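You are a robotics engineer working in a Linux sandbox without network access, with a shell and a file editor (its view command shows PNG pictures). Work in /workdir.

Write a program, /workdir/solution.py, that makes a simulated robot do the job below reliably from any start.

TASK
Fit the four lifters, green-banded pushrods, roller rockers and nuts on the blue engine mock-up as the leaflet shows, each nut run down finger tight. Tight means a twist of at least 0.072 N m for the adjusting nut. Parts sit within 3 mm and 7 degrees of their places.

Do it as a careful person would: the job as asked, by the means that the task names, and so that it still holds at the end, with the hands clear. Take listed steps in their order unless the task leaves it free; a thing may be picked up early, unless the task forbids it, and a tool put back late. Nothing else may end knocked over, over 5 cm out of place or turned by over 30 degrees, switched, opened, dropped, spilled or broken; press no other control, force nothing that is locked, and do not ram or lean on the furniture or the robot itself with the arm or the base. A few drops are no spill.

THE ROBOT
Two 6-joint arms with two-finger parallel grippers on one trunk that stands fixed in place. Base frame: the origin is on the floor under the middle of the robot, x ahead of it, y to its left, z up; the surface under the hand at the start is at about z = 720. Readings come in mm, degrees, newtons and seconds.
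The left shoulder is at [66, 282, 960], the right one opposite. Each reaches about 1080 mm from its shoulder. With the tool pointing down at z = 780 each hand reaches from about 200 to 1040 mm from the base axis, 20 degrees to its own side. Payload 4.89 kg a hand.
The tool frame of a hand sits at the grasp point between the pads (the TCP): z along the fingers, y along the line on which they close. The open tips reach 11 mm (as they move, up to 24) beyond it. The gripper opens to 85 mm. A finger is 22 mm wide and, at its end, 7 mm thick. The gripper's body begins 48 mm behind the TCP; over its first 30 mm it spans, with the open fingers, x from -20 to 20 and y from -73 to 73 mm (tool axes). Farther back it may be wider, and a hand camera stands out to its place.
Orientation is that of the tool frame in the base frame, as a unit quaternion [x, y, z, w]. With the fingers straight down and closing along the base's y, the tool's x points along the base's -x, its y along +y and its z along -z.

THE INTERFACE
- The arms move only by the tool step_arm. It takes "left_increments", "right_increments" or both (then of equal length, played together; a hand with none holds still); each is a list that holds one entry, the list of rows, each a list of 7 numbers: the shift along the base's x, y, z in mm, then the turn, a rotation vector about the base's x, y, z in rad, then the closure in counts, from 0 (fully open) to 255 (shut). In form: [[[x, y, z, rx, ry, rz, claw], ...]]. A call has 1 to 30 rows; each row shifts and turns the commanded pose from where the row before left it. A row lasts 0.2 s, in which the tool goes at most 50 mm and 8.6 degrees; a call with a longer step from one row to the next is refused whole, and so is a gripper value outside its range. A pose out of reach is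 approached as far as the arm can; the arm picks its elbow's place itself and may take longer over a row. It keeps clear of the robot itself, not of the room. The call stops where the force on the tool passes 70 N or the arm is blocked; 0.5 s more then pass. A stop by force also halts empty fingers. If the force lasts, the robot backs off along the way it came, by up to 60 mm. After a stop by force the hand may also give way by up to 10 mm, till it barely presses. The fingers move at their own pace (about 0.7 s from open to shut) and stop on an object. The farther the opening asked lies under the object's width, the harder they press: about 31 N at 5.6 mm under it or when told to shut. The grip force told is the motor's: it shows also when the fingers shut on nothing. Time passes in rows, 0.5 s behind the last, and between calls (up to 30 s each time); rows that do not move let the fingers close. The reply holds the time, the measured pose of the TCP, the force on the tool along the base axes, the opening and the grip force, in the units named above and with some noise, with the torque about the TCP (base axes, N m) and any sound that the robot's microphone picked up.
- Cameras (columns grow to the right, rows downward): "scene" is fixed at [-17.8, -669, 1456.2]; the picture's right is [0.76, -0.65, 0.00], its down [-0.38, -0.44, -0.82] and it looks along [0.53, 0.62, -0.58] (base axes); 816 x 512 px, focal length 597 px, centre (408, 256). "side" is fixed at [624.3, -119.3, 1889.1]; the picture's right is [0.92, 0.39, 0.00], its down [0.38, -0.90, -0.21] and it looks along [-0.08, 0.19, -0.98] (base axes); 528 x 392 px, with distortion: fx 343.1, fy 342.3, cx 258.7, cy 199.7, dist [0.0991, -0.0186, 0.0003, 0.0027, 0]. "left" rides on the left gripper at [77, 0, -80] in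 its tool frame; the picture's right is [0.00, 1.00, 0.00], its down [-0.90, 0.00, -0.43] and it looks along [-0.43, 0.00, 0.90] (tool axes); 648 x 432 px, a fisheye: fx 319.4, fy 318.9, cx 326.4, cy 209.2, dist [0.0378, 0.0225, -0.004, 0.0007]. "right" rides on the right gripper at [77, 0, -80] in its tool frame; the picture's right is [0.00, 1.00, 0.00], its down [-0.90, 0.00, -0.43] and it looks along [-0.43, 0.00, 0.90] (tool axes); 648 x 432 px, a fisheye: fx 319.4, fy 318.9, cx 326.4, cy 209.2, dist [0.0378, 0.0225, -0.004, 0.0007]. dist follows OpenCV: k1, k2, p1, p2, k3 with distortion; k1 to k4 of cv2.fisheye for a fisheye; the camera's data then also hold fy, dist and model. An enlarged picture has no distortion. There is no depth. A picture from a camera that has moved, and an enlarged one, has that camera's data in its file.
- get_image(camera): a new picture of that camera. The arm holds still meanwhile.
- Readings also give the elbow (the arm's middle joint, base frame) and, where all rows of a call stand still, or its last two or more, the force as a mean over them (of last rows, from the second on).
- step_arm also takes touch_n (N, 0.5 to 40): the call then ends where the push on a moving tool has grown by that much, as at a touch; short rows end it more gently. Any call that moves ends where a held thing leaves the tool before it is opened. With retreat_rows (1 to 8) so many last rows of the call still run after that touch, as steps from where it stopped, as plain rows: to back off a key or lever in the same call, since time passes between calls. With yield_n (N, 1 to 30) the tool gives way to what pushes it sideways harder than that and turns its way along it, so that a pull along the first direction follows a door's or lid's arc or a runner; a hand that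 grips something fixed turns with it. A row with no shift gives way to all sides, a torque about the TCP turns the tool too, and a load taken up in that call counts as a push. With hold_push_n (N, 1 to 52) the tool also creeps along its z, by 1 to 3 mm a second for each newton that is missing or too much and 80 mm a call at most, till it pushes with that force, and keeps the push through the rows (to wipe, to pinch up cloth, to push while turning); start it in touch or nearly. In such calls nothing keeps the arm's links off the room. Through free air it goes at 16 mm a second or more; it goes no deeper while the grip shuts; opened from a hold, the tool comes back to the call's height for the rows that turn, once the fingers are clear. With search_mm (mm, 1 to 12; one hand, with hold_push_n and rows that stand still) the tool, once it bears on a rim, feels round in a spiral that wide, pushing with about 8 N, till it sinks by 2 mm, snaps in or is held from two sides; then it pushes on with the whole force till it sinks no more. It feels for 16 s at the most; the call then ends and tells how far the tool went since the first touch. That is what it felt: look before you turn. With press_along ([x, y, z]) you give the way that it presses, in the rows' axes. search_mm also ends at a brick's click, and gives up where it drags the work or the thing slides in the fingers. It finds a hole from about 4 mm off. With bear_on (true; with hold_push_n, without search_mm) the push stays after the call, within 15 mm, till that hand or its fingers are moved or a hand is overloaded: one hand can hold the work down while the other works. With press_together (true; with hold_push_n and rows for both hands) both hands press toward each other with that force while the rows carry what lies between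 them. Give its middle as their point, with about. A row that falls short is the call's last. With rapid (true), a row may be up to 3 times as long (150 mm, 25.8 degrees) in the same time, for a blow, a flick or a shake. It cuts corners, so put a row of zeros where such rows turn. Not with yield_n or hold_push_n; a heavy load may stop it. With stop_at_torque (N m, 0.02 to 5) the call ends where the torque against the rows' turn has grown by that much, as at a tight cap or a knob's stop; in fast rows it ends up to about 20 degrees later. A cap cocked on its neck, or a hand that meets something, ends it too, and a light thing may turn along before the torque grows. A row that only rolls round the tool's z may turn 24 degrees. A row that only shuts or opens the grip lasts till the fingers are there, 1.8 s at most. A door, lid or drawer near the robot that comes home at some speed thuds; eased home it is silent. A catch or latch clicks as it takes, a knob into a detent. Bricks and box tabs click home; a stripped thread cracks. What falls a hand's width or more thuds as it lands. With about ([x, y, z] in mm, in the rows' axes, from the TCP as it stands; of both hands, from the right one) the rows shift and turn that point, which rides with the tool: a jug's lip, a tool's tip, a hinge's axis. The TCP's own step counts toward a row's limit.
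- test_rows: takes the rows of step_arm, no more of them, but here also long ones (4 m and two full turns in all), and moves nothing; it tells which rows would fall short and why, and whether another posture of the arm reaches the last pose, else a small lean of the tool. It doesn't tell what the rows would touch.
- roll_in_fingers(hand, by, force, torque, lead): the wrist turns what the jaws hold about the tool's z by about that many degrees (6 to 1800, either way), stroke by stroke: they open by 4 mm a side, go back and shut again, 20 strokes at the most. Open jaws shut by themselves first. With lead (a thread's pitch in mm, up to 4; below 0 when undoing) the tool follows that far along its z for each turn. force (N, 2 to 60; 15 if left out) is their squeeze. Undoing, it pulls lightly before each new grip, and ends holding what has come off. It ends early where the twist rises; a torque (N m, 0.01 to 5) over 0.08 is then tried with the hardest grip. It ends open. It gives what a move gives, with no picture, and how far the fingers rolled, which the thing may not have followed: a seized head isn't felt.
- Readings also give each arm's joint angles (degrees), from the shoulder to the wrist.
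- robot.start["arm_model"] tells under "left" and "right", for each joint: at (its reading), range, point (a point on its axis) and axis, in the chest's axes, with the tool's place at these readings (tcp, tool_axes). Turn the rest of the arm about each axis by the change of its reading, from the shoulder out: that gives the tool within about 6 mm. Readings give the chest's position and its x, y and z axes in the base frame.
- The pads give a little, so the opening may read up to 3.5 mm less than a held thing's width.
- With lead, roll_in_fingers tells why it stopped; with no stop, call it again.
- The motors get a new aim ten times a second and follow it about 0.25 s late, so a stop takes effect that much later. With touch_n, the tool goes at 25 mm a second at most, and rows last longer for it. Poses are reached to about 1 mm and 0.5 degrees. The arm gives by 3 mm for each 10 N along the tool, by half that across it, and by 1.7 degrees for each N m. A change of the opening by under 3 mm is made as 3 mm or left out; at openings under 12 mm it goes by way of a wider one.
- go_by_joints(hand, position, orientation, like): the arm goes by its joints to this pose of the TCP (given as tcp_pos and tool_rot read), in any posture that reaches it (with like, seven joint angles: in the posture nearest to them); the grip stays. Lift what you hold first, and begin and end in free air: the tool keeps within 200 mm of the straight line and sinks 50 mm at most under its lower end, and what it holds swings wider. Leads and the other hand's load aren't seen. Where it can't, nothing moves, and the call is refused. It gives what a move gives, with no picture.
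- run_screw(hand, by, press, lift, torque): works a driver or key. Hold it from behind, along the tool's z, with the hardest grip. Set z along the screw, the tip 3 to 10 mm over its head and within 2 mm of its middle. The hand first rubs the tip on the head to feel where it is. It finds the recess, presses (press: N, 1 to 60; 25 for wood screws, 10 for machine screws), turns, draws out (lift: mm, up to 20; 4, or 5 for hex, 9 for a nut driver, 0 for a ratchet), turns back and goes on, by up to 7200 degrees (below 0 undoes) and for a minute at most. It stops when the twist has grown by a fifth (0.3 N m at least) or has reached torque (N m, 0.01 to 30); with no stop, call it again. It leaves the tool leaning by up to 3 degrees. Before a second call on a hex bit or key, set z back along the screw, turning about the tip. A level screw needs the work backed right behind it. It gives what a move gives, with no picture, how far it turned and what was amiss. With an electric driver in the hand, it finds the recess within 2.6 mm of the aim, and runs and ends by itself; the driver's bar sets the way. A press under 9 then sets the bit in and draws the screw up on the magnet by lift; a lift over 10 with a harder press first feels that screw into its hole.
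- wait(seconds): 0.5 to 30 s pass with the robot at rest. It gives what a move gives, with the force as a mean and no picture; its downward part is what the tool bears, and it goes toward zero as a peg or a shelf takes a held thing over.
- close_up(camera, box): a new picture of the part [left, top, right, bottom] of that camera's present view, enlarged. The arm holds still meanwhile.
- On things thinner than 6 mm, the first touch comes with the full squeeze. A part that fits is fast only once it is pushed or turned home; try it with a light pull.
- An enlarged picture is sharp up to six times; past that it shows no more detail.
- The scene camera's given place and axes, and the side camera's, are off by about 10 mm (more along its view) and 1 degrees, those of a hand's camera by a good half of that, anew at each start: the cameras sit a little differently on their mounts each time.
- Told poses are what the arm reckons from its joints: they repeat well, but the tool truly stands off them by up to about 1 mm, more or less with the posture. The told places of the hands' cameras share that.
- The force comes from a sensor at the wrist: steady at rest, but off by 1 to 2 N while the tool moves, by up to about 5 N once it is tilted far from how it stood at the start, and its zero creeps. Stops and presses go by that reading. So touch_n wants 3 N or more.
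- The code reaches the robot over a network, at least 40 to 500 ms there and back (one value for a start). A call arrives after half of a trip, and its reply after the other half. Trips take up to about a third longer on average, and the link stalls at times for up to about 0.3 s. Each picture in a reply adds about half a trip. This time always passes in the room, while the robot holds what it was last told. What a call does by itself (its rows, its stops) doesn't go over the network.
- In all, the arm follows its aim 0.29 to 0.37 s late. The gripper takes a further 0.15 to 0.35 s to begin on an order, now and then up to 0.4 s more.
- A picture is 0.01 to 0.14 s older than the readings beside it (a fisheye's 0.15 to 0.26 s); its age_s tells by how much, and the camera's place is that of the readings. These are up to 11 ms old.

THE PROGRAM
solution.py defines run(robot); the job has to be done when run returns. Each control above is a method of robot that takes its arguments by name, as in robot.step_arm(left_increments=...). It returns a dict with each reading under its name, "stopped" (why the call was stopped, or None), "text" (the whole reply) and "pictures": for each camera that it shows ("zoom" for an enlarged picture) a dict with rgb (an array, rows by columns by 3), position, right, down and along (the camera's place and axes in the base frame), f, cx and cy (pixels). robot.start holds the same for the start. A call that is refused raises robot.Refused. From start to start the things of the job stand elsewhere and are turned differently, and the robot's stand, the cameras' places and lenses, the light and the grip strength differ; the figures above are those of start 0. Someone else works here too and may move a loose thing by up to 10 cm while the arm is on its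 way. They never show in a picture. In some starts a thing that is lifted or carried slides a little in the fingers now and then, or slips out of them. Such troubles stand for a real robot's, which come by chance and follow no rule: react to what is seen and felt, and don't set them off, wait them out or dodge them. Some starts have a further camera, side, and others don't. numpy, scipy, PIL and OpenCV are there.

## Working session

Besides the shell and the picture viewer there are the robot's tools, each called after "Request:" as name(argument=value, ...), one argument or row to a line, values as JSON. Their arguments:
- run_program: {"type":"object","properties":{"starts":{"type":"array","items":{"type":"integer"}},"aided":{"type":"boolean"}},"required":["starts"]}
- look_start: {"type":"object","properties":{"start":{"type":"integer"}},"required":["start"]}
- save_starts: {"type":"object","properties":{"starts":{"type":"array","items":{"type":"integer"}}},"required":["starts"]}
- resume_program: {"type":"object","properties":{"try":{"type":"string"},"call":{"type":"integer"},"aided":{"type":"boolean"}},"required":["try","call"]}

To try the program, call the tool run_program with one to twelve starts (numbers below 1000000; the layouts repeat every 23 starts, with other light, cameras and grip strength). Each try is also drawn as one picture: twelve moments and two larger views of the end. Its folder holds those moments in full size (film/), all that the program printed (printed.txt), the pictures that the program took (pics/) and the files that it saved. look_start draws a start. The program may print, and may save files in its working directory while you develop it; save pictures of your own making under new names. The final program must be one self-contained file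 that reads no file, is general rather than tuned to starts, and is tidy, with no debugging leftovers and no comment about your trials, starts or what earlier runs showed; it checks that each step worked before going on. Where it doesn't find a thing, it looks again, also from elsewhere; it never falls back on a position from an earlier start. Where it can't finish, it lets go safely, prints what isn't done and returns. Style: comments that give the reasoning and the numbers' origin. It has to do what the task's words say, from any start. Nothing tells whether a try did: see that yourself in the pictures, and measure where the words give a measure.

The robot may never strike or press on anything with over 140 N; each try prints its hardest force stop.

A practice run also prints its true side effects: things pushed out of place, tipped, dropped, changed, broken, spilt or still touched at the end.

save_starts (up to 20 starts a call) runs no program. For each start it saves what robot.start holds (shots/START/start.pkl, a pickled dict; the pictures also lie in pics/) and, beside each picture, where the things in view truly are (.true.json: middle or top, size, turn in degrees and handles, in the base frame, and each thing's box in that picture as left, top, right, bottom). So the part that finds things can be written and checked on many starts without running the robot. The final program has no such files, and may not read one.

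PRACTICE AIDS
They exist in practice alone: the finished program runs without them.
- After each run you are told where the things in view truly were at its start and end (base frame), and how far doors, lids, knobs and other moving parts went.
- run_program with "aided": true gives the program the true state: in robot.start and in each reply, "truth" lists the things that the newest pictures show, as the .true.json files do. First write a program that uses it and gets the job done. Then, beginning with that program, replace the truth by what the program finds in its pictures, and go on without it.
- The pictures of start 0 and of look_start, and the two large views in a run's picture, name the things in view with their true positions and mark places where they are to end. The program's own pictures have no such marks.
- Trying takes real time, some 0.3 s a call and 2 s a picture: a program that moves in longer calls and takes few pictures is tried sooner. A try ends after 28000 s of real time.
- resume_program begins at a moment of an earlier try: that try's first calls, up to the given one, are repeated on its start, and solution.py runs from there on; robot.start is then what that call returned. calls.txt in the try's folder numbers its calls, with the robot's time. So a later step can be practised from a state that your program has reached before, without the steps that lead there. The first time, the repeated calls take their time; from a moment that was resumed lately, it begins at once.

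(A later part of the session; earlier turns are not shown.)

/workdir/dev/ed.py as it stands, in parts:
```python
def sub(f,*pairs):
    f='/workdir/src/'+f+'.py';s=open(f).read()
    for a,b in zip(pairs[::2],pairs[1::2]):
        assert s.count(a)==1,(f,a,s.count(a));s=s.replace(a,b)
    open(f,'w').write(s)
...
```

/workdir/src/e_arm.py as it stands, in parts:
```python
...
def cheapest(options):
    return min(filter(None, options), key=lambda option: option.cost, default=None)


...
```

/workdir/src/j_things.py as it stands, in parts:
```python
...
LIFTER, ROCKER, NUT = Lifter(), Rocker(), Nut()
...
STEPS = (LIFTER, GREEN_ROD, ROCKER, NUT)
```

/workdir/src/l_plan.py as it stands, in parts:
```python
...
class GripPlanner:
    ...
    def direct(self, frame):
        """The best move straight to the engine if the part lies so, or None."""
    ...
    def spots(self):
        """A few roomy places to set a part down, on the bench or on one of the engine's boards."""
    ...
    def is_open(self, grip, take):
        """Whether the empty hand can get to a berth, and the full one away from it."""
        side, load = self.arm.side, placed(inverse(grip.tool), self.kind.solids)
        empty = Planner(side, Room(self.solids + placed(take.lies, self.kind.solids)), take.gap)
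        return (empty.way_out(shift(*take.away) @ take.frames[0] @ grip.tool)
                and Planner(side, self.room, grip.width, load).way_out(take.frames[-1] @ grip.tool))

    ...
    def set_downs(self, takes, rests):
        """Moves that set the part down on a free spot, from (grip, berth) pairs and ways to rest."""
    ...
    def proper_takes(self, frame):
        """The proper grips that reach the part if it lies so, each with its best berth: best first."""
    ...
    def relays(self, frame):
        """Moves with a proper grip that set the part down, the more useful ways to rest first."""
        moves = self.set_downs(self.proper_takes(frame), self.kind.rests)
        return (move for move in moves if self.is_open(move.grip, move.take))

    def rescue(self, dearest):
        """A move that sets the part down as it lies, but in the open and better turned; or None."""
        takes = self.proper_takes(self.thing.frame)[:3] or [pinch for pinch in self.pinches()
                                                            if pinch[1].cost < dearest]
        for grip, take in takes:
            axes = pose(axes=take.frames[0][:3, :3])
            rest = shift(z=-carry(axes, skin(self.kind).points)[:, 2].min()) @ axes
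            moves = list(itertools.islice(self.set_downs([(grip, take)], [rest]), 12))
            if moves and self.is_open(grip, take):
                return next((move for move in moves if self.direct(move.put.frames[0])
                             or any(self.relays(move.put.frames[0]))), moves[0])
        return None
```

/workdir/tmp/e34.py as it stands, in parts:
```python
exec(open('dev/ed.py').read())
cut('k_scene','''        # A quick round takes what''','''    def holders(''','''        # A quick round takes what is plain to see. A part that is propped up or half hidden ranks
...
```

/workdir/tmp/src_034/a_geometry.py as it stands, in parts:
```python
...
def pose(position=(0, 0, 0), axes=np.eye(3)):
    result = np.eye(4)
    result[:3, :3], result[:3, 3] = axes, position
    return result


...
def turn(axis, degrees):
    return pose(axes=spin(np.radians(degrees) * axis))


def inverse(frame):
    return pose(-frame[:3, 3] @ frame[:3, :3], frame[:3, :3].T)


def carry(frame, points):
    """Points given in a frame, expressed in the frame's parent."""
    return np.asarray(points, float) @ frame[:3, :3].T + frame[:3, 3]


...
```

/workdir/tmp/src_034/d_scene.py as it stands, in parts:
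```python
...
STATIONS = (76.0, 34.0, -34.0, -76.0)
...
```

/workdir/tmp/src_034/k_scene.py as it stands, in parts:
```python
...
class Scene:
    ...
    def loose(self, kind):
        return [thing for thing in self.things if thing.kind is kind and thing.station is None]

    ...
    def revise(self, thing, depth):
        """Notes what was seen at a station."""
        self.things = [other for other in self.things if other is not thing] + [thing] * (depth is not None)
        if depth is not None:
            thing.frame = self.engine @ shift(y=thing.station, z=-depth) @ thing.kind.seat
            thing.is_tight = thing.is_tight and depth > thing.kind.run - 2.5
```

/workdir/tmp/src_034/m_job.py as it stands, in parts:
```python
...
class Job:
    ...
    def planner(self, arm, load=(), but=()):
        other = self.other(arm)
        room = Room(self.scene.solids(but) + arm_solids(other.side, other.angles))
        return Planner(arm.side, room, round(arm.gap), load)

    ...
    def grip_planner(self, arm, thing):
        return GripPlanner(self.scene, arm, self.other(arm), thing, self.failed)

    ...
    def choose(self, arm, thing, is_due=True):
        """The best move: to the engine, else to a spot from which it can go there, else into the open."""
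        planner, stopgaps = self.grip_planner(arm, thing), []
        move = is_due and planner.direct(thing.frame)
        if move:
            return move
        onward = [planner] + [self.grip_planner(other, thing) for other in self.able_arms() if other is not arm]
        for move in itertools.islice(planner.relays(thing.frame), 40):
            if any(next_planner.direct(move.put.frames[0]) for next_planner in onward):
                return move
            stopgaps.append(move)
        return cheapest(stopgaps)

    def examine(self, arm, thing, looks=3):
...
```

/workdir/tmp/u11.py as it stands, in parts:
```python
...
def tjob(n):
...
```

```bash
cd /workdir && cat > tmp/x1.py <<'E'
__name__='x';exec(open('tmp/u11.py').read())
import time,collections
n=int(sys.argv[1]);K=ROCKER
j=tjob(n);sc=j.scene;j.examine=lambda *a:0
for k in STEPS[:2]:
    for x,y in zip(sc.loose(k),STATIONS): x.station=y;sc.revise(x,k.run)
for t in sc.things:
    if t.station is None: print(t.kind.name,carry(inverse(sc.engine),t.middle).round(),t.frame[2,:3].round(2))
print('E',sc.engine[:3,3])
t=[t for t in sc.loose(K) if abs(t.frame[2,1])>.8][0]
a=j.arms[1];p=j.grip_planner(a,t)
for spot in p.spots():
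    o=''
    t0=time.time()
    for yaw in range(0,360,60):
        F=pose(spot)@turn(Z,yaw)@K.rests[3]
        tk=p.proper_takes(F)
        m=next(p.set_downs(tk,K.rests[:3]),None)
        o+=f" {sum(g.width>70 for g,_ in tk)}/{len(tk)}{'+' if m else '-'}"
    print(carry(inverse(sc.engine),spot).round(),o,round(time.time()-t0),flush=True)
E
(OMP_NUM_THREADS=1 timeout 560 python -W ignore tmp/x1.py 7 > tmp/x1_7.txt 2>&1 &) ; OMP_NUM_THREADS=1 timeout 560 python -W ignore tmp/x1.py 8 > tmp/x1_8.txt 2>&1; sleep 15; cat tmp/x1_7.txt tmp/x1_8.txt
```

```text
pushrod stand [ -8. 243.  30.] [-0. -0.  1.]
peg board [   6. -255.   10.] [-0.  0.  1.]
pump tray [  41. -495.   18.] [-0.  0.  1.]
red-banded pushrod [ 88. 182.  93.] [-0.03 -0.01  1.  ]
red-banded pushrod [ 29. 238.  93.] [-0.03 -0.    1.  ]
rocker [  65. -160.   18.] [ 0.07 -0.98  0.2 ]
rocker [168. -70.  19.] [-0.71  0.01  0.7 ]
rocker [ 165. -325.   19.] [-0.69  0.03  0.72]
rocker [162. -13.  19.] [-0.71  0.    0.71]
nut [  37. -373.    8.] [ 0.49 -0.87 -0.  ]
nut [-115. -109.    8.] [-1.   -0.02 -0.  ]
nut [ -64. -342.    8.] [-0.53  0.85  0.02]
nut [  14. -257.   20.] [-1.    0.   -0.04]
E [ 668. -130.  720.]
[  90. -370.    0.]  0/9- 8/21- 0/15- 11/21+ 0/13- 0/2- 24
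[ -44. -255.   10.]  0/15- 0/18- 16/28+ 0/16- 4/20- 16/30+ 13
[ -20. -380.    0.]  8/15+ 0/6- 0/10- 0/6- 10/20+ 0/12- 8
[ 210. -400.    0.]  0/5- 9/17- 0/8- 2/7- 0/12- 11/19+ 9
[ 20. 370.   0.]  0/6- 2/2- 0/0- 0/4- 2/3- 0/2- 15
[ 170. -160.    0.]  11/11+ 0/9- 0/4- 0/0- 0/6- 0/9- 24
[ 180. -250.    0.]  0/12- 0/8- 4/14- 0/12- 0/6- 1/13- 14
[170. 170.   0.]  0/0- 0/0- 0/0- 0/0- 0/0- 0/0- 0
pushrod stand [ 22. 239.  30.] [-0. -0.  1.]
peg board [ -10. -267.   10.] [ 0. -0.  1.]
pump tray [  36. -516.   18.] [-0. -0.  1.]
red-banded pushrod [113. 175.  95.] [-0.02 -0.02  1.  ]
red-banded pushrod [ 58. 234.  95.] [-0.03 -0.02  1.  ]
rocker [-107. -418.   13.] [-0.02 -1.    0.02]
rocker [ -48. -379.   13.] [0. 1. 0.]
rocker [   7. -426.   19.] [-0.69 -0.    0.72]
rocker [ -39. -173.   19.] [-0.1  -0.97  0.23]
nut [-156.    3.    8.] [-1.   -0.03  0.01]
nut [-115.  -82.    8.] [ 1.    0.   -0.05]
nut [ 183. -314.    8.] [ 1.  0. -0.]
nut [-119.  -47.    8.] [1.   0.   0.01]
E [618. -30. 720.]
[ 140. -380.    0.]  14/26+ 15/30+ 15/30+ 6/20- 15/30+ 0/15- 15
[  30. -269.   10.]  0/19- 0/19- 8/20- 0/20- 0/17- 8/22- 17
[ 210. -360.    0.]  10/23+ 12/26+ 8/22+ 0/14- 14/28+ 0/14- 9
[  70. -390.    0.]  4/9- 2/17- 0/8- 10/17+ 0/15- 0/6- 9
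[ 160. -260.    0.]  0/18- 16/25+ 0/16- 0/18- 0/10- 11/27+ 12
[ -50. -265.   10.]  0/20- 0/18- 0/12- 8/28+ 0/18- 16/28+ 13
[ 160. -180.    0.]  10/13+ 1/10+ 2/13- 11/12- 0/12- 10/21+ 16
[ 190. -110.    0.]  4/4+ 0/1- 0/0- 0/0- 0/0- 0/2- 18
```

```bash
cd /workdir && cat dev/ed.py && cat > tmp/e1.py <<'E'
exec(open('dev/ed.py').read())
sub('l_plan','''    def rescue(self, dearest):''','''    def most_useful(self, moves):
        """The first of some set-downs that needs one more relay at most, else the first that allows one."""
        passable = []
        for move in moves:
            if self.direct(move.put.frames[0]):
                return move
            for relay in itertools.islice(self.relays(move.put.frames[0]), 8):
                if self.direct(relay.put.frames[0]):
                    return move
                passable.append(move)
        return next(iter(passable + moves), None)

    def rescue(self, dearest):''',
'''[rest]), 12))
            if moves and self.is_open(grip, take):
                return next((move for move in moves if self.direct(move.put.frames[0])
                             or any(self.relays(move.put.frames[0]))), moves[0])
''','''[rest]), 24))
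            if moves and self.is_open(grip, take):
                return self.most_useful(moves)
''')
sub('m_job','''        return cheapest(stopgaps)
''','''        return planner.most_useful(sorted(stopgaps, key=lambda move: move.cost))
''')
E
python tmp/e1.py; (OMP_NUM_THREADS=1 timeout 560 python -W ignore tmp/w14.py r7 > tmp/w15_r7.txt 2>&1 &) ; time OMP_NUM_THREADS=1 timeout 560 python -W ignore tmp/w14.py r8 > tmp/w15_r8.txt 2>&1; sleep 5; cat tmp/w15_r7.txt tmp/w15_r8.txt
```

```text
def sub(f,*pairs):
    f='/workdir/src/'+f+'.py';s=open(f).read()
    for a,b in zip(pairs[::2],pairs[1::2]):
        assert s.count(a)==1,(f,a,s.count(a));s=s.replace(a,b)
    open(f,'w').write(s)
def cut(f,a,b,new):
    f='/workdir/src/'+f+'.py';s=open(f).read();i=s.index(a);j=s.index(b,i) if b else len(s);open(f,'w').write(s[:i]+new+s[j:])
r8 [-107,-418]Rr(140,-380)D [-48,-379]Rr(140,-380)Rr(140,-380)D [-39,-173]Rr(140,-380)D [7,-426]P0.1r(140,-380)D 
real	0m39.435s
user	0m36.817s
sys	0m2.030s
```

```bash
cd /workdir && sleep 20; cat tmp/w15_r7.txt; cat tmp/u14.py; 
(OMP_NUM_THREADS=1 python -W ignore tmp/w14.py $(for i in 0 1 2 3 4 5 6 9 10 11; do echo r$i n$i l$i; done) n7 l7 > tmp/x2_a.txt 2>&1 &) ; (OMP_NUM_THREADS=1 python -W ignore tmp/w14.py $(for i in 12 13 14 15 16 17 18 19 20 21 22; do echo r$i n$i l$i; done) n8 l8 > tmp/x2_b.txt 2>&1 &); sleep 500; cat tmp/x2_a.txt tmp/x2_b.txt
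```

```text
r7 [165,-325]D [65,-160]P0.1r(100,-370)Rr(100,-370)D [168,-70]P0.1r(100,-370)D [162,-13]P0.1r(100,-370)D 
__name__='x';exec(open('tmp/u11.py').read())
POSES={'rb':(ROCKER,turn(Y,205)),'rs':(ROCKER,turn(X,90)),'rS':(ROCKER,turn(X,-90)),'rt':(ROCKER,turn(Y,-33)),'rn':(ROCKER,turn(Y,45)),'lu':(LIFTER,turn(Y,180)),'ll':(LIFTER,turn(Y,90)),'nu':(NUT,turn(Y,180)),'ns':(NUT,np.eye(4)),'nl':(NUT,turn(Y,90)),'pl':(GREEN_ROD,turn(Y,90))}
def trial(seed,key,at=None):
    rng=np.random.default_rng(seed);n=seed%23;K,Rm=POSES[key];j=tjob(n);sc=j.scene;t=sc.loose(K)[0]
    for k in STEPS[:STEPS.index(K)+1]:
        for x,y in zip([x for x in sc.loose(k) if x is not t],STATIONS): x.station=y;sc.revise(x,k.run)
    room=Room(sc.solids([t]))
    while 1:
        p=at or (rng.uniform(-150,240),rng.uniform(-400,400));F=sc.engine@shift(*p)@turn(Z,rng.uniform(0,360))@Rm
        h=-carry(F,skin(K).points)[:,2].min()+720;ok=[z for z in (0,8,10,30) if room.clearance(skin(K),shift(z=h+z+.6)@F)>0 and room.distances(carry(shift(z=h+z)@F,K.middle[None])*[1,1,0]+[0,0,720+z-1]).min()<0]
        if ok: t.frame=shift(z=h+ok[0])@F;break
    o=f'{seed} {key} {carry(inverse(sc.engine),t.middle).round().astype(int).tolist()} ';j.examine=lambda *a:0;t0=time.time()
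    for r in range(6):
        a,_=j.easiest([t])
        for k in range(4):
            m=j.plan(a,t)
            if not m: o+='-';break
            if m.station is not None: return o+f'D{m.cost:.0f} {time.time()-t0:.0f}s'
            o+='P' if m.grip.slack>9 else 'R'
            F=m.put.frames[0]
            if m.thing is not t: o+='!'
            elif K is ROCKER and m.grip.slack<9 and abs(F[2,1])<.5 and F[2,2]>-.3:
                pitch=np.degrees(np.arctan2(-F[2,0],F[2,2]));o+=f'({pitch:.0f})';q=45 if pitch>0 else -33
                F=F@turn(Y,q-pitch);F[2,3]+=m.put.frames[0][2,3]-carry(m.put.frames[0],skin(K).points)[:,2].min()*0-F[2,3]+carry(m.put.frames[0],skin(K).points)[:,2].min()-carry(F,skin(K).points)[:,2].min()
            m.thing.frame=F;a,_=j.easiest([t])
        if len(o)>45: break
    return o+f' XXX {time.time()-t0:.0f}s'
if sys.argv[1]=='k':
    for seed in range(int(sys.argv[2]),int(sys.argv[3])):
        keys=sys.argv[4:] or list(POSES);print(trial(seed,keys[seed%len(keys)]),flush=True)
r0 [93,-168]D [-38,-396]P0.1r(70,-370)D [195,-181]P0.0r(70,-370)D [188,-75]P0.1r(70,-370)D 
n0 [179,-324]D [132,-362]D [-102,-330]D [-136,-164]Rr(170,-360)D 
l0 [-155,334]D [-78,290]D [69,333]D [-122,192]Rl(210,410)D 
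r1 [-86,-384]D [-43,-223]D [-10,-398]P0.1r(130,-350)D [187,27]P1.8r(130,-350)D 
n1 [167,-144]D [206,-123]D [-104,43]D [-115,3]P1.0r(130,-350)D 
r12 [-60,-382]D [184,-280]D [-137,-261]Rr(-32,-255)Rr(-32,-255)D [-123,-44]P0.0r(170,-360)D 
n12 [79,-380]D [-30,-171]Rr(170,-360)D [192,-189]P0.9r(170,-360)D [137,-66]P0.6r(170,-360)D 
```

```bash
cd /workdir && cat src/a_geometry.py src/b_view.py src/c_body.py src/d_scene.py
```

```text
"""Assemble the valve train of the blue engine mock-up.

The leaflet's order is kept: four lifters into the bores (cup up), four green-banded pushrods
into the lifters and guide forks, four rockers onto the studs (roller on the valve), and four
nuts (hex up), run down finger tight.

The hand cameras locate the engine and are calibrated on it. Each part is found in a
survey, measured from close by, and gripped in a way that a clearance model allows both where it
lies and where it goes. A part without such a grip is first set down better. Every step is
checked by feel or in a picture, and is done again where it failed.

Units are mm, degrees and newtons. A pose is a 4 x 4 matrix; sizes come from measuring the
things in calibrated pictures unless a comment says otherwise. A "cost" or "mark" only ranks
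options: its weights make unlike drawbacks comparable and have no meaning beyond that.
"""
import contextlib
import functools
import itertools
from collections import namedtuple

import cv2
import numpy as np
from scipy import ndimage
from scipy.optimize import least_squares
from scipy.spatial.transform import Rotation

X, Y, Z = np.eye(3)
RANDOM = np.random.default_rng(0)
BENCH_Z = 720.0  # the bench's top, from the robot's description; calibrating refines it


class Trouble(Exception):
    """A step did not go as planned; the caller decides how to go on."""


# ---------------------------------------------------------------------------------- geometry

def norm(v):
    return np.sqrt(np.einsum("...i,...i", v, v))


def unit(v):
    v = np.asarray(v, float)
    return v / np.maximum(norm(v), 1e-12)[..., None]


def pose(position=(0, 0, 0), axes=np.eye(3)):
    result = np.eye(4)
    result[:3, :3], result[:3, 3] = axes, position
    return result


def shift(x=0.0, y=0.0, z=0.0):
    return pose((x, y, z))


def spin(rotation_vector):
    return cv2.Rodrigues(np.asarray(rotation_vector, float))[0]


def turn(axis, degrees):
    return pose(axes=spin(np.radians(degrees) * axis))


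def inverse(frame):
    return pose(-frame[:3, 3] @ frame[:3, :3], frame[:3, :3].T)


def carry(frame, points):
    """Points given in a frame, expressed in the frame's parent."""
    return np.asarray(points, float) @ frame[:3, :3].T + frame[:3, 3]


def angle(a, b):
    return np.degrees(np.arccos(np.clip(unit(a) @ unit(b), -1, 1)))


def turned(a, b):
    """The angle between the orientations of two poses."""
    return np.degrees(np.arccos(np.clip((np.sum(a[:3, :3] * b[:3, :3]) - 1) / 2, -1, 1)))


def swing(a, b):
    """The rotation vector that turns one pose's axes into another's."""
    return Rotation.from_matrix(b[:3, :3] @ a[:3, :3].T).as_rotvec()


def heading(frame):
    return np.degrees(np.arctan2(frame[1, 0], frame[0, 0]))


def aimed(position, z_axis, x_hint):
    """A pose with the given z axis, and its x axis as near to the hint as that allows."""
    z = unit(z_axis)
    y = unit(np.cross(z, x_hint))
    return pose(position, np.column_stack([np.cross(y, z), y, z]))


def ring(radius, z=0.0, count=24):
    a = np.arange(count) * 2 * np.pi / count
    return np.column_stack([radius * np.cos(a), radius * np.sin(a), np.full(count, float(z))])


def lattice(*axes):
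    return np.stack(np.meshgrid(*axes, indexing="ij"), -1).reshape(-1, len(axes)).astype(float)


class Solid:
    """A box, or a cylinder along its z axis, that blocks the way and the view."""

    def __init__(self, frame, half, is_round=False):
        self.frame, self.half, self.is_round = frame, np.asarray(half, float), is_round

    def moved(self, frame):
        return Solid(frame @ self.frame, self.half, self.is_round)

    def grown(self, by):
        return Solid(self.frame, np.maximum(self.half + by, 0.1), self.is_round)

    def local(self, points):
        return (points - self.frame[:3, 3]) @ self.frame[:3, :3]

    def surface(self, spacing):
        """Points all over the surface, about that far apart."""
        steps = [np.linspace(-1, 1, int(np.ceil(2 * half / spacing)) + 1) for half in self.half]
        points = lattice(*steps)
        points = points[np.abs(points).max(1) == 1]
        if self.is_round:
            points[:, :2] = unit(points[:, :2]) * np.abs(points[:, :2]).max(1, keepdims=True)
        return carry(self.frame, points * self.half)

    def hides(self, eye, points):
        """Whether the lines of sight from the eye to the points cross the solid."""
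        start, half = self.local(eye)[:, None], self.half[:, None]
        step = self.frame[:3, :3].T @ (points - eye).T + 1e-9
        a, b = (-half - start) / step, (half - start) / step
        enter, leave = np.minimum(a, b).max(0), np.maximum(a, b).min(0)
        if self.is_round:
            square = step[0] ** 2 + step[1] ** 2
            middle = -(step[0] * start[0] + step[1] * start[1]) / square
            reach = middle ** 2 - (start[0] ** 2 + start[1] ** 2 - half[0] ** 2) / square
            reach = np.sign(reach) * np.sqrt(np.abs(reach))
            enter, leave = np.maximum(enter, middle - reach), np.minimum(leave, middle + reach)
        return (enter < leave) & (enter < 1) & (leave > 0)

    def corners(self):
        x, y, z = self.half
        if self.is_round:
            return carry(self.frame, np.vstack([ring(x, -z, 16), ring(x, z, 16)]))
        return carry(self.frame, lattice([-x, x], [-y, y], [-z, z]))


def box(xs, ys, zs):
    spans = np.array([xs, ys, zs], float)
    return Solid(pose(spans.mean(1)), np.ptp(spans, axis=1) / 2)


def post(x, y, radius, zs):
    return Solid(shift(x, y, np.mean(zs)), (radius, radius, np.ptp(zs) / 2), True)


def placed(frame, solids):
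    return [solid.moved(frame) for solid in solids]


def hidden(eye, points, solids):
    """Which points the solids hide from an eye. Only sights that pass near a solid are traced."""
    result = np.zeros(len(points), bool)
    if len(points) and len(solids):
        places = np.array([solid.frame[:3, 3] for solid in solids]) - eye
        tangents = norm(places) ** 2 - norm(np.array([solid.half for solid in solids])) ** 2
        near = (places @ unit(points - eye).T) ** 2 > tangents[:, None]
        for i in np.flatnonzero(near.any(1)):
            traced = np.flatnonzero(near[i] & ~result)
            result[traced] = solids[i].hides(eye, points[traced])
    return result


# ---------------------------------------------------------------------------------- pictures

class View:
    """A picture with its camera. `mount` corrects the told camera pose, in the camera's axes."""

    def __init__(self, picture, mount=np.eye(4)):
        self.rgb = np.ascontiguousarray(picture["rgb"])
        u, _, vt = np.linalg.svd(np.column_stack([picture[k] for k in ("right", "down", "along")]))
        self.told = pose(picture["position"], u @ vt)
        self.frame = self.told @ mount
        self.focal = np.array([picture["f"], picture.get("fy", picture["f"])], float)
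        # The told centre counts from the first pixel's edge, arrays count from its middle.
        self.centre = np.array([picture["cx"], picture["cy"]], float) - 0.5
        self.model, self.dist = picture.get("model"), picture.get("dist")
        self.size = np.array(self.rgb.shape[1::-1])
        self.fingers = []  # solids of the hand that took the picture
        self.cache = {}

    @property
    def eye(self):
        return self.frame[:3, 3]

    def project(self, points):
        """The pixels of points in the base frame, by OpenCV's radial lens models."""
        q = (points - self.eye) @ self.frame[:3, :3]
        xy = q[..., :2] / np.maximum(q[..., 2:], 1.0)
        if self.model:
            r, k = norm(xy)[..., None] + 1e-9, self.dist
            if self.model == "fisheye":
                t = np.arctan(r)
                xy = xy * t * np.polyval([k[3], k[2], k[1], k[0], 1], t * t) / r
            else:
                xy = xy * np.polyval([k[4], k[1], k[0], 1], np.minimum(r * r, 1.5))
        return xy * self.focal + self.centre

    def sights(self, pixels):
        """Lines of sight of an enlarged (undistorted) picture, in the camera's axes."""
        xy = (np.asarray(pixels, float) - self.centre) / self.focal
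        return unit(np.concatenate([xy, np.ones_like(xy[..., :1])], -1))

    def within(self, pixels):
        return np.all((pixels >= 2) & (pixels <= self.size - 3), -1)

    def shows(self, points, screens):
        """The indices of the points that are in the picture and not hidden."""
        seen = np.flatnonzero(self.within(self.project(points)))
        return seen[~hidden(self.eye, points[seen], [*screens, *self.fingers])]

    def colours(self, points):
        u, v = np.rint(self.project(points)).astype(int).T
        return np.float32(cv2.blur(self.rgb, (3, 3))[v, u])


def summit(before, at, after):
    """Where the parabola through three evenly spaced values peaks, counted from the middle one."""
    return np.clip((after - before) / np.maximum(2 * (2 * at - before - after), 1e-9), -1, 1)


# ------------------------------------------------------------------------- the robot's own shape

# The left arm as robot.start["arm_model"] gives it; the right arm is its mirror image.
ARM_BASE = np.array([60.0, 420.0, 960.0])
UPPER_ARM, FOREARM, WRIST_OFFSET, WRIST_LINK, HAND_LENGTH = 425.0, 392.0, 134.0, 100.0, 242.0
# The joints' ranges less a reserve. The elbow keeps off the stretched posture and off 158
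# degrees, where the links meet; the fifth joint keeps off the wrist's singular postures.
JOINT_LOW = np.array([-160, -88, 14, -55, 22, -173])
JOINT_HIGH = np.array([160, 105, 154, 262, 158, 173])
DOWN = pose(axes=np.diag([-1.0, 1.0, -1.0]))  # the fingers point down and close along y
HAND_CAMERA = aimed((77, 0, -80), (-0.43, 0, 0.903), Y)  # in the tool frame, as the description has it
TRUNK = [box((-100, 205), (-560, 560), (0, 800))]  # the robot's own stand, with room to spare


def mirrored(side, frame):
    flip = np.diag([1, 1 if side == "left" else -1, 1, 1])
    return flip @ frame @ flip


def posture(side, tool, reserve=0.0):
    """The six joint angles for a tool pose, with the elbow up; None where it is out of reach."""
    tool = mirrored(side, tool)
    wrist = tool[:3, 3] - HAND_LENGTH * tool[:3, 2] - ARM_BASE
    radius = np.hypot(wrist[0], wrist[1])
    if radius < WRIST_OFFSET + 25:  # this near its axis, the first joint would have to whip round
        return None
    slew = np.arctan2(wrist[1], wrist[0]) + np.arcsin(WRIST_OFFSET / radius)
    axes = spin(-slew * Z) @ tool[:3, :3] @ DOWN[:3, :3]
    pitch, roll = np.arctan2(axes[0, 2], axes[2, 2]), np.arctan2(axes[1, 0], axes[1, 1])
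    out = np.sqrt(radius ** 2 - WRIST_OFFSET ** 2) - WRIST_LINK * np.cos(pitch)
    up = wrist[2] + WRIST_LINK * np.sin(pitch)
    bend = (out ** 2 + up ** 2 - UPPER_ARM ** 2 - FOREARM ** 2) / (2 * UPPER_ARM * FOREARM)
    elbow = np.arccos(np.clip(bend, -1, 1))
    shoulder = np.arctan2(out, up) - np.arctan2(FOREARM * np.sin(elbow), UPPER_ARM + FOREARM * bend)
    angles = np.degrees([-slew, shoulder, elbow, shoulder + elbow - pitch,
                         np.arccos(np.clip(axes[1, 2], -1, 1)), roll])
    return angles if np.all((angles > JOINT_LOW + reserve) & (angles < JOINT_HIGH - reserve)) else None


def link_frames(side, angles):
    """The frames of the shoulder, the elbow, the first two wrist joints and the tool."""
    shoulder = pose(ARM_BASE) @ turn(Z, -angles[0]) @ turn(Y, angles[1])
    elbow = shoulder @ shift(z=UPPER_ARM) @ turn(Y, angles[2])
    first = elbow @ shift(z=FOREARM) @ turn(Y, -angles[3])
    second = first @ shift(WRIST_LINK, -WRIST_OFFSET) @ turn(X, angles[4] - 90)
    tool = second @ turn(Z, angles[5]) @ DOWN @ shift(z=HAND_LENGTH)
    return [mirrored(side, frame) for frame in (shoulder, elbow, first, second, tool)]


def links(side, angles):
    """The arm as capsules: (one end, other end, radius).

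    The forearm's housing reaches 69 mm past the wrist's axis. It gets 8 mm more, as it sinks on by
    that much while a part is pressed home.
    """
    shoulder, elbow, first, second, _ = link_frames(side, angles)
    inward = -1 if side == "left" else 1
    spans = [(shoulder, (0, 138, 0), (0, 138, UPPER_ARM), 62),
             (elbow, (0, 138, 0), (0, 0, 0), 62),
             (elbow, (0, 7, 0), (0, 7, FOREARM + 18), 59),
             (first, (0, -10, 0), (0, WRIST_OFFSET, 0), 50),
             (first, (-15, WRIST_OFFSET, 0), (WRIST_LINK, WRIST_OFFSET, 0), 45),
             (second, (0, 0, 20), (0, 0, -30), 40)]
    return [(*carry(frame, np.array([a, b]) * (1, inward, 1)), radius)
            for frame, a, b, radius in spans]


def fingertip(gap):
    """How far the tips reach beyond the TCP: the fingers swing on links 57 mm long."""
    return np.sqrt(57.15 ** 2 - (gap / 2 - 5.2) ** 2) - 32.5


def bar(a, b, half_width, half_thickness, across=X):
    a, b = np.asarray(a, float), np.asarray(b, float)
    return Solid(aimed((a + b) / 2, b - a, across), (half_width, half_thickness, norm(b - a) / 2))


def hand_solids(gap):
    """The gripper at an opening, in the tool frame; the first four solids are the fingers' ends.

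    Each finger is a pad on a four-bar linkage. Behind them come the body, the wrist, a plug, and
    the camera on its bracket.
    """
    tip, pad = fingertip(gap), gap / 2
    crank = 0.58 - np.arcsin((pad - 5.2) / 57.15)
    inner, outer = np.array([0, pad + 7.5, tip - 44.5]), np.array([0, pad + 25.5, tip - 51])
    knuckle = np.array([0, 30.6 + 31.7 * np.cos(crank), -83.5 + 31.7 * np.sin(crank)])
    finger = [box((-11, 11), (pad, pad + 7), (tip - 38, tip)),
              box((-8, 8), (pad + 6, pad + 12.5), (tip - 40, tip - 7)),
              bar(inner, outer, 13.5, 6.5), bar((0, 13.2, -77.5), inner + 5 * Z, 19.5, 6),
              bar(outer, knuckle, 13.5, 7), bar((0, 30.6, -83.5), knuckle, 6, 9),
              *[Solid(pose(pin) @ turn(Y, 90), (7, 7, 13.5), True) for pin in (outer, knuckle)]]
    return [solid.moved(turn(Z, side)) for solid in finger for side in (0, 180)] + [
        box((-19.5, 19.5), (-24, 24), (-66, -48)), box((-19.5, 19.5), (-40, 40), (-104, -66)),
        post(0, 0, 41, (-150, -104)), post(0, 0, 41, (-200, -150)),
        box((-53, -30), (-18, 18), (-121, -85)), bar((36, 0, -123), (72, 0, -104), 8, 6, Y),
        box((-16, 16), (-5, 18), (-31, -8)).moved(HAND_CAMERA)]


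# ---------------------------------------------------------------------------------- the bench

# The engine's frame lies on the bench under the middle of the row of studs; x runs from the
# lifter bores to the valves. Each station has a bore, a guide fork, a stud and a valve.
STATIONS = (76.0, 34.0, -34.0, -76.0)
BORE_X, BORE_TOP, VALVE_X, STUD_TOP = -53.0, 76.0, 31.0, 276.0
BLUE_BLOCK = [box((-80, -20), (-120, 120), (8, 66)), box((-23, 111), (-119, 119), (8, 150))]
HEAD = box((-22, 100), (-120, 120), (150, 224))
# The plate, like the boards, is continued into the bench, so that it tells how deep a part is sunk in.
BASE_PLATE = box((-93, 122.5), (-145, 145), (-30, 8))
CAMSHAFT = Solid(shift(BORE_X, 0, 31) @ turn(X, 90), (15, 15, 133), True)
ENGINE = [BASE_PLATE, HEAD, CAMSHAFT, *BLUE_BLOCK, box((88, 100), (-120, 120), (224, 234))]
ENGINE += [box((-22, 100), (y - 6, y + 6), (224, 234)) for y in (-114, 114)]
ENGINE += [post(x, y, 7.5, (8, 14)) for x in (-82, 112) for y in (-134, 134)]
ENGINE += [box((-38, 10), (y - 33, y + 33), (222, 226)) for y in (-55, 55)]
ENGINE += [solid for y in STATIONS for solid in (post(BORE_X, y, 19, (60, BORE_TOP)),
                                                 post(0, y, 9, (225, 236)),
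                                                 post(0, y, 5.3, (236, STUD_TOP)),
                                                 post(VALVE_X, y, 15, (215, 261)),
                                                 post(VALVE_X, y, 4, (261, 266)))]
BENCH = box((-172, 530), (-1500, 1500), (-60, 0))


def leaflet(x, ys, z, length):
    """A leaflet that leans back by 27 degrees, with the stand behind it."""
    return box((0, 120), ys, (0, length)).moved(shift(x, 0, z) @ turn(Y, 27))


# What is fixed to the bench like the engine: the wall, the shelf with its sides, three leaflets,
# the oil pump on the right and the ignition tester with its leads on the left.
FIXTURES = [box((500, 900), (-1500, 1500), (0, 1500)),
            box((240, 500), (-231, 231), (168, 187)), leaflet(252, (-205, 205), 187, 305),
            box((249, 500), (-222, -203), (0, 170)), box((249, 500), (203, 222), (0, 170)),
            leaflet(238, (-950, -428), 0, 370), leaflet(245, (505, 1500), 0, 370),
            box((-20, 150), (-950, -595), (0, 130)), box((-172, 250), (-1500, -595), (0, 60)),
            box((0, 140), (448, 700), (0, 80)), box((-150, 0), (425, 700), (0, 25)),
            box((-140, 200), (650, 1500), (0, 250))]
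```

```bash
cd /workdir && cat src/e_arm.py
```

```text
# ------------------------------------------------------------------------------------- moving

class Room:
    """The solids to keep clear of, stacked so that many distances are had at once."""

    def __init__(self, solids):
        frames = np.array([solid.frame for solid in solids])
        self.origins, self.axes = frames[:, None, :3, 3], frames[:, :3, :3]
        self.half = np.array([solid.half for solid in solids])[:, None]
        self.is_round = np.array([solid.is_round for solid in solids])

    def distances(self, points, which=slice(None)):
        """Signed distances: a row for each solid, a column for each point."""
        q, is_round = np.abs((points - self.origins[which]) @ self.axes[which]), self.is_round[which]
        q[is_round, :, 0], q[is_round, :, 1] = np.hypot(q[is_round, :, 0], q[is_round, :, 1]), 0
        x, y, z = np.moveaxis(q - self.half[which], -1, 0)
        outside = np.sqrt(np.maximum(x, 0) ** 2 + np.maximum(y, 0) ** 2 + np.maximum(z, 0) ** 2)
        return outside + np.minimum(np.maximum(np.maximum(x, y), z), 0)

    def gaps(self, cloud, frame, enough):
        """How far each cluster of a cloud is from the solids; those far from them are skipped."""
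        near = self.distances(carry(frame, cloud.middles)) - cloud.reaches < enough
        result = np.full(len(cloud.points), float(enough))
        if near.any():
            chosen = near.any(0)[cloud.cluster]
            fine = self.distances(carry(frame, cloud.points[chosen]), near.any(1))
            result[chosen] = np.minimum(fine.min(0) - cloud.radii[chosen], enough)
        return np.minimum.reduceat(result, cloud.starts)

    def clearance(self, cloud, frame=np.eye(4), enough=15.0):
        return self.gaps(cloud, frame, enough).min()


class Cloud:
    """A moving body as clusters of balls, given as pairs (middle points, radius)."""

    def __init__(self, clusters):
        self.points = np.vstack([points for points, _ in clusters])
        self.cluster = np.repeat(np.arange(len(clusters)), [len(points) for points, _ in clusters])
        self.starts = np.searchsorted(self.cluster, np.arange(len(clusters)))
        self.radii = np.array([radius for _, radius in clusters], float)[self.cluster]
        self.middles = np.array([points.mean(0) for points, _ in clusters])
        self.reaches = np.array([norm(points - points.mean(0)).max() + radius
                                 for points, radius in clusters])


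@functools.lru_cache(64)
def hand_cloud(gap, load):
    """The hand with what it holds. Behind the fingers the model is coarse and gets 2 mm more."""
    solids = hand_solids(gap)
    return Cloud([(solid.surface(6), 0) for solid in [*solids[:4], *load]]
                 + [(solid.surface(12), 2) for solid in solids[4:]])


def capsules(spans):
    return [Solid(aimed((a + b) / 2, b - a, (0.3, 0.5, 0.7)), (r, r, norm(b - a) / 2 + r), True)
            for a, b, r in spans]


def arm_solids(side, angles):
    """An arm as the other one must keep clear of it."""
    hand = post(0, 0, 115, (-200, 40)).moved(link_frames(side, angles)[-1])
    return [hand, *capsules([(a, b, r + 15) for a, b, r in links(side, angles)])]


def between(a, b, share):
    """The pose at a share of the straight way from a to b."""
    return pose(a[:3, 3] + share * (b - a)[:3, 3], spin(share * swing(a, b)) @ a[:3, :3])


def cheapest(options):
    return min(filter(None, options), key=lambda option: option.cost, default=None)


WayOut = namedtuple("WayOut", "poses cost")


class Planner:
    """Finds free ways for one arm, with one opening and load, through one room."""

    MARGIN = 10.0  # kept on the way, as the arm lags behind its aim and rounds corners
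    LEVERS = np.array([11, 11, 8, 5, 4, 2])  # about how many mm a degree of each joint moves

    def __init__(self, side, room, gap, load=()):
        self.side, self.room, self.hand = side, room, hand_cloud(gap, tuple(load))

    def tool(self, angles):
        return link_frames(self.side, angles)[-1]

    def gaps(self, tool, enough, is_bold=False):
        """How much room each piece of the hand and arm has; None if out of reach.

        A bold reckoning leaves out the allowance for the hand's coarse model, and most of the arm's.
        """
        angles = posture(self.side, tool)
        if angles is None:
            return None
        spans, allowance = links(self.side, angles), 4 if is_bold else 8
        hand = self.room.gaps(self.hand, tool, enough) + is_bold * self.hand.radii[self.hand.starts]
        arm = Cloud([(np.linspace(a, b, int(norm(b - a) / 30) + 2), r + allowance) for a, b, r in spans[1:]])
        itself = Room(capsules(spans[:3])).clearance(self.hand, tool, enough + 15) - 15
        return np.concatenate([hand, self.room.gaps(arm, np.eye(4), enough), [itself]])

    def clearance(self, tool, enough=15.0):
        gaps = self.gaps(tool, enough)
        return -np.inf if gaps is None else gaps.min()

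    def can_rise(self, tool):
        """Whether the way straight up, to above the engine, is free."""
        had = self.clearance(tool)
        return all(self.clearance(shift(z=rise) @ tool) > min(self.MARGIN, had - 0.7 + 0.05 * rise)
                   for rise in RANDOM.permutation(np.arange(10, BENCH_Z + 290 - tool[2, 3], 15)))

    def drawn_out(self, tool, pull):
        """The poses through which the hand goes if it is pulled one way while all things repel it.

        Gives them with a mark for how tight it was, or None if the hand does not come free.
        """
        def nudged(tool, step):  # turns are about the hand's middle, and count in mm at its rim
            middle = carry(tool, -80 * Z)
            return pose(middle + step[:3], spin(step[3:] / 80)) @ shift(*-middle) @ tool

        poses, cost, least = [tool], 0.0, np.minimum(self.gaps(tool, 12) - 0.5, 1)
        for count in range(120):
            gaps, *probes = [self.gaps(nudged(poses[-1], step), 12) for step in 0.5 * np.eye(7, 6, -1)]
            is_stuck = count > 8 and norm((poses[-1] - poses[-8])[:3, 3]) + turned(poses[-1], poses[-8]) < 3
            if is_stuck or any(g is None for g in (gaps, *probes)) or np.any(gaps < least):
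                break
            if count % 4 == 3 and self.can_rise(poses[-1]):
                return WayOut(poses, cost)
            slopes, weights = 2 * (np.array(probes) - gaps), 3 / np.maximum(gaps, 1)
            step = np.linalg.solve(np.eye(6) + slopes * weights @ slopes.T, pull + slopes * weights @ (12 - gaps))
            poses.append(nudged(poses[-1], step * min(0.7, 4 / norm(step))))
            cost += weights.max() ** 2
        return None

    def way_out(self, tool):
        """Tool poses that lead from a tight place to one with the full margin; or None.

        A hand may start up to 9 mm inside the model, which is about what the allowances add to it.
        """
        poses = [tool]
        if not self.can_rise(tool):
            pulls = np.pad(5 * unit([Z, *ring(1, 0.4, 8)]), ((0, 0), (0, 3)))
            way = self.clearance(tool) > -9 and cheapest(self.drawn_out(tool, pull) for pull in pulls)
            if not way:
                return None
            poses = way.poses
        while -9 < self.clearance(poses[-1]) < self.MARGIN and poses[-1][2, 3] < BENCH_Z + 290:
            poses.append(shift(z=4) @ poses[-1])
        return poses

    def is_free(self, a, b, ends):
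        """Whether the way between two postures keeps the margin, which shrinks near the ends."""
        count = int(norm((b - a) * self.LEVERS) / 10) + 2
        for angles in RANDOM.permutation(np.linspace(a, b, count + 1)[1:]):
            needed = min(self.MARGIN, *(had - 0.7 + 0.04 * norm((angles - end) * self.LEVERS)
                                        for end, had in ends))
            if self.clearance(self.tool(angles), self.MARGIN) < needed:
                return False
        return True

    def route(self, start, goal, tries=500):
        """Postures that lead from one tool pose to another, or None.

        A tree of free moves grows from either end, mostly upward, until the two can be joined.
        """
        roots = [posture(self.side, tool) for tool in (start, goal)]
        if any(root is None for root in roots):
            return None
        ends = [(root, self.clearance(tool)) for root, tool in zip(roots, (start, goal))]
        if self.is_free(*roots, ends):
            return roots
        trees = [[[root]] for root in roots]
        for attempt in range(tries):
            mine, other = trees[attempt % 2], trees[1 - attempt % 2]
            branch = mine[-1 if attempt < 10 else RANDOM.integers(len(mine))]
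            tool = self.tool(branch[-1])
            if attempt < 10:
                tool = shift(z=70) @ tool
            else:
                size = RANDOM.choice([0.15, 0.4, 1.0])
                way = RANDOM.normal(0, 40, 3) + RANDOM.random(2) @ [90 * Z, -90 * tool[:3, 2]]
                twist = RANDOM.normal(0, 0.25, 3) + RANDOM.normal(0, 0.6) * tool[:3, 2]
                tool = pose(tool[:3, 3] + size * way, spin(size * twist) @ tool[:3, :3])
            angles = posture(self.side, tool)
            if angles is None or not self.is_free(branch[-1], angles, ends):
                continue
            mine.append(branch + [angles])
            highest = max(other, key=lambda way: self.tool(way[-1])[2, 3])
            nearest = min(other, key=lambda way: norm((way[-1] - angles) * self.LEVERS))
            for rest in [nearest] + [highest] * (highest is not nearest):
                if self.is_free(angles, rest[-1], ends):
                    way = mine[-1] + rest[::-1]
                    return self.shortened(way[::-1] if attempt % 2 else way, ends)
        return None

    def shortened(self, way, ends):
        """The way without the postures that can be skipped."""
        result, i = [way[0]], 0
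        while i < len(way) - 1:
            i = next(j for j in range(len(way) - 1, i, -1)
                     if j == i + 1 or self.is_free(way[i], way[j], ends))
            result.append(way[i])
        return result

    def paced(self, way):
        """A tool pose for each row along the way: the less room there is, the shorter the row."""
        poses = [self.tool(way[0])]
        for a, b in zip(way, way[1:]):
            share = 0.0
            while share < 1:
                # 42 mm and 7.8 degrees stay under the 50 mm and 8.6 degrees that a row may have.
                stride = np.clip(5 + 0.55 * self.clearance(poses[-1], 70), 6, 42)
                ahead = self.tool(a + (share + 0.001) * (b - a))
                moved, swung = norm((ahead - poses[-1])[:3, 3]), turned(ahead, poses[-1])
                rows = max((moved + 1.5 * swung) / stride, swung / 7.8, 1e-6)
                share = min(1.0, share + 0.001 / rows)
                poses.append(self.tool(a + share * (b - a)))
        return poses[1:]


class Arm:
    """One arm with its gripper and camera."""

    def __init__(self, robot, side):
        self.robot, self.side, self.reply = robot, side, robot.start
        self.mount = np.eye(4)  # how the camera truly sits, against where it is told to be
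        self.engine = None  # the engine's frame as this arm reckons it
        self.aim = self.tool  # the commanded pose, from which rows count
        self.closure = 0
        self.rest = mirrored(side, shift(300, 600, 1230) @ DOWN)  # high up, outside its own shoulder

    def reading(self, name):
        return self.reply[f"{self.side}_{name}"]

    @property
    def tool(self):
        return pose(self.reading("tcp_pos"), Rotation.from_quat(self.reading("tool_rot")).as_matrix())

    @property
    def gap(self):
        return self.reading("finger_gap")

    @property
    def angles(self):
        return np.delete(self.reading("joint angles"), 2)  # the third of the seven never turns

    def call(self, control, **arguments):
        try:
            return getattr(self.robot, control)(**arguments)
        except self.robot.Refused as refusal:
            raise Trouble(f"the robot refused {control}: {refusal}") from refusal

    def play(self, poses, **options):
        """One call, with a row for each pose. Gives what the reply warns of."""
        rows = [[*(b - a)[:3, 3].tolist(), *swing(a, b).tolist(), self.closure]
                for a, b in zip([self.aim, *poses], poses)]
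        self.reply = self.call("step_arm", **{f"{self.side}_increments": [rows]}, **options)
        warnings = [key for key in self.reply if "out of reach" in key or "leant on" in key]
        self.aim = self.tool if self.reply["stopped"] or warnings or "hold_push_n" in options else poses[-1]
        return warnings

    def follow(self, poses, **options):
        """Goes through the poses. Gives why the robot stopped early, or None."""
        for first in range(0, len(poses), 30):
            way = [self.aim, *poses[first:first + 30]]
            warnings = self.play(way[1:], **options)
            if warnings:  # three rows back the way it came, so that no link goes on bearing on anything
                reached = np.argmin([norm((tool - self.aim)[:3, 3]) + turned(tool, self.aim) for tool in way])
                self.play(self.line(way[max(0, reached - 3)], 7)[:30])
                print(f"The robot warns: {warnings[0]}.")
                raise Trouble(f"the {self.side} arm had to back off")
            if self.reply["stopped"]:
                return self.reply["stopped"]
        return None

    def travel(self, poses):
        stopped = self.follow(poses + poses[-1:] * 2)  # two still rows let the arm come to rest
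        if stopped:
            raise Trouble(f"the {self.side} arm stopped on its way: {stopped}")

    def line(self, goal, stride):
        """Poses straight to a goal, a stride apart; a degree counts as 1.5 mm at the hand's rim."""
        count = int((norm((goal - self.aim)[:3, 3]) + 1.5 * turned(goal, self.aim)) / stride) + 1
        return [between(self.aim, goal, (k + 1) / count) for k in range(count)]

    def slide(self, goal):
        self.travel(self.line(goal, 7))

    def feel(self, goal, force=4):
        """Goes straight toward a pose till something is touched; 4 N is just over the noise."""
        return self.follow(self.line(goal, 3), touch_n=force)

    def creep(self, poses, force):
        """Goes slowly where nothing ought to be touched, and stops if something is."""
        stopped = self.follow(poses, touch_n=force)
        if stopped:
            raise Trouble(f"the {self.side} hand stopped in a narrow place: {stopped}")

    def trim(self, goal):
        """Goes to a pose more exactly than the 1 or 2 mm that the arm manages, unless it touches."""
        self.slide(goal)
        force = np.array(self.reading("ft_force"))
        for _ in range(5):
            miss = (goal - self.tool)[:3, 3]
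            if norm(miss) < 0.4 or norm(self.reading("ft_force") - force) > 2.5:  # the noise is 1 to 2 N
                break
            self.travel([shift(*0.7 * miss) @ self.aim])

    def press_down(self, **options):
        """Pushes down lightly for 2.4 s: enough for a chamfer to lead a part in, and 35 mm on."""
        self.follow([self.aim] * 12, hold_push_n=8, press_along=[0, 0, -1], **options)

    def set_gap(self, gap):
        closure = int(np.clip(round(3 * (85 - gap)), 0, 255))  # 255 counts span 85 mm
        if closure != self.closure or abs(gap - self.gap) > 3:
            self.closure = closure
            self.follow([self.aim])

    def roll(self, **options):
        """Turns what is between the fingers. Gives how far, and whether the twist stopped it."""
        self.reply = self.call("roll_in_fingers", hand=self.side, **options)
        self.aim, self.closure = self.tool, round(3 * (85 - self.gap))
        return float(self.reply.get("fingers rolled", 0)), "twist" in (self.reply["stopped"] or "")

    def picture(self, point, width):
        """An enlarged picture that shows so many mm around a point."""
        camera = self.robot.start["pictures"][self.side]
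        q = carry(inverse(self.tool @ HAND_CAMERA @ self.mount), point)
        middle = (camera["cx"], camera["cy"]) + camera["f"] * unit(q[:2]) * np.radians(angle(q, Z))
        # A box 100 pixels wide is enlarged about six times, past which it shows no more.
        half = np.clip(camera["f"] * np.arctan(width / 2 / norm(q)), 50, 200)
        middle = np.clip(middle, half, np.array(camera["rgb"].shape[1::-1]) - half)
        corners = [int(value) for value in (*(middle - half), *(middle + half))]
        view = View(self.call("close_up", camera=self.side, box=corners)["pictures"]["zoom"], self.mount)
        view.fingers = placed(self.tool, hand_solids(self.gap)[:10])
        return view
```

```bash
cd /workdir && sleep 240; cat tmp/x2_a.txt tmp/x2_b.txt; ps aux | grep w14 | head
```

```text
r0 [93,-168]D [-38,-396]P0.1r(70,-370)D [195,-181]P0.0r(70,-370)D [188,-75]P0.1r(70,-370)D 
n0 [179,-324]D [132,-362]D [-102,-330]D [-136,-164]Rr(170,-360)D 
l0 [-155,334]D [-78,290]D [69,333]D [-122,192]Rl(210,410)D 
r1 [-86,-384]D [-43,-223]D [-10,-398]P0.1r(130,-350)D [187,27]P1.8r(130,-350)D 
n1 [167,-144]D [206,-123]D [-104,43]D [-115,3]P1.0r(130,-350)D 
l1 [-108,146]D [187,346]D [162,303]D [168,158]Rl(210,390)D 
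r2 [-149,-99]D [-102,-165]D [79,-317]D [183,2]P0.5l(200,360)D 
r12 [-60,-382]D [184,-280]D [-137,-261]Rr(-32,-255)Rr(-32,-255)D [-123,-44]P0.0r(170,-360)D 
n12 [79,-380]D [-30,-171]Rr(170,-360)D [192,-189]P0.9r(170,-360)D [137,-66]P0.6r(170,-360)D 
l12 [-151,151]D [-105,4]D [180,80]Rl(210,390)D [164,145]P0.1l(210,390)D 
r13 [-110,-368]D [156,-127]D [-23,-159]D [63,-163]P0.0r(90,-370)D 
n13 [-41,-354]D [26,-272]D [-62,-273]D [-144,-245]Rr(47,-255)D 
agent     7130  0.0  0.0   4320  2700 ?        S    08:35   0:00 grep w14
```

```bash
cd /workdir && cat src/*.py > solution.py && python -m pyflakes solution.py; awk 'length>120' solution.py | wc -l; time OMP_NUM_THREADS=1 timeout 570 python -W ignore dev/smoke.py 0 0.05 3 2>&1 | tail -15
```

```text
0
Trying again, as the fingers met something on the way to the lifter.
Trying again, as the right hand stopped in a narrow place: the force on the tool changed.
Trying again, as the right hand stopped in a narrow place: the force on the tool changed.
Trying again, as the nut has slipped out of the fingers.
Trying again, as the left hand stopped in a narrow place: the force on the tool changed.
All sixteen parts are fitted, and the nuts are tight.
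smoke done 212
python3.13: No module named pyflakes

real	3m32.872s
user	2m17.331s
sys	0m1.844s
```

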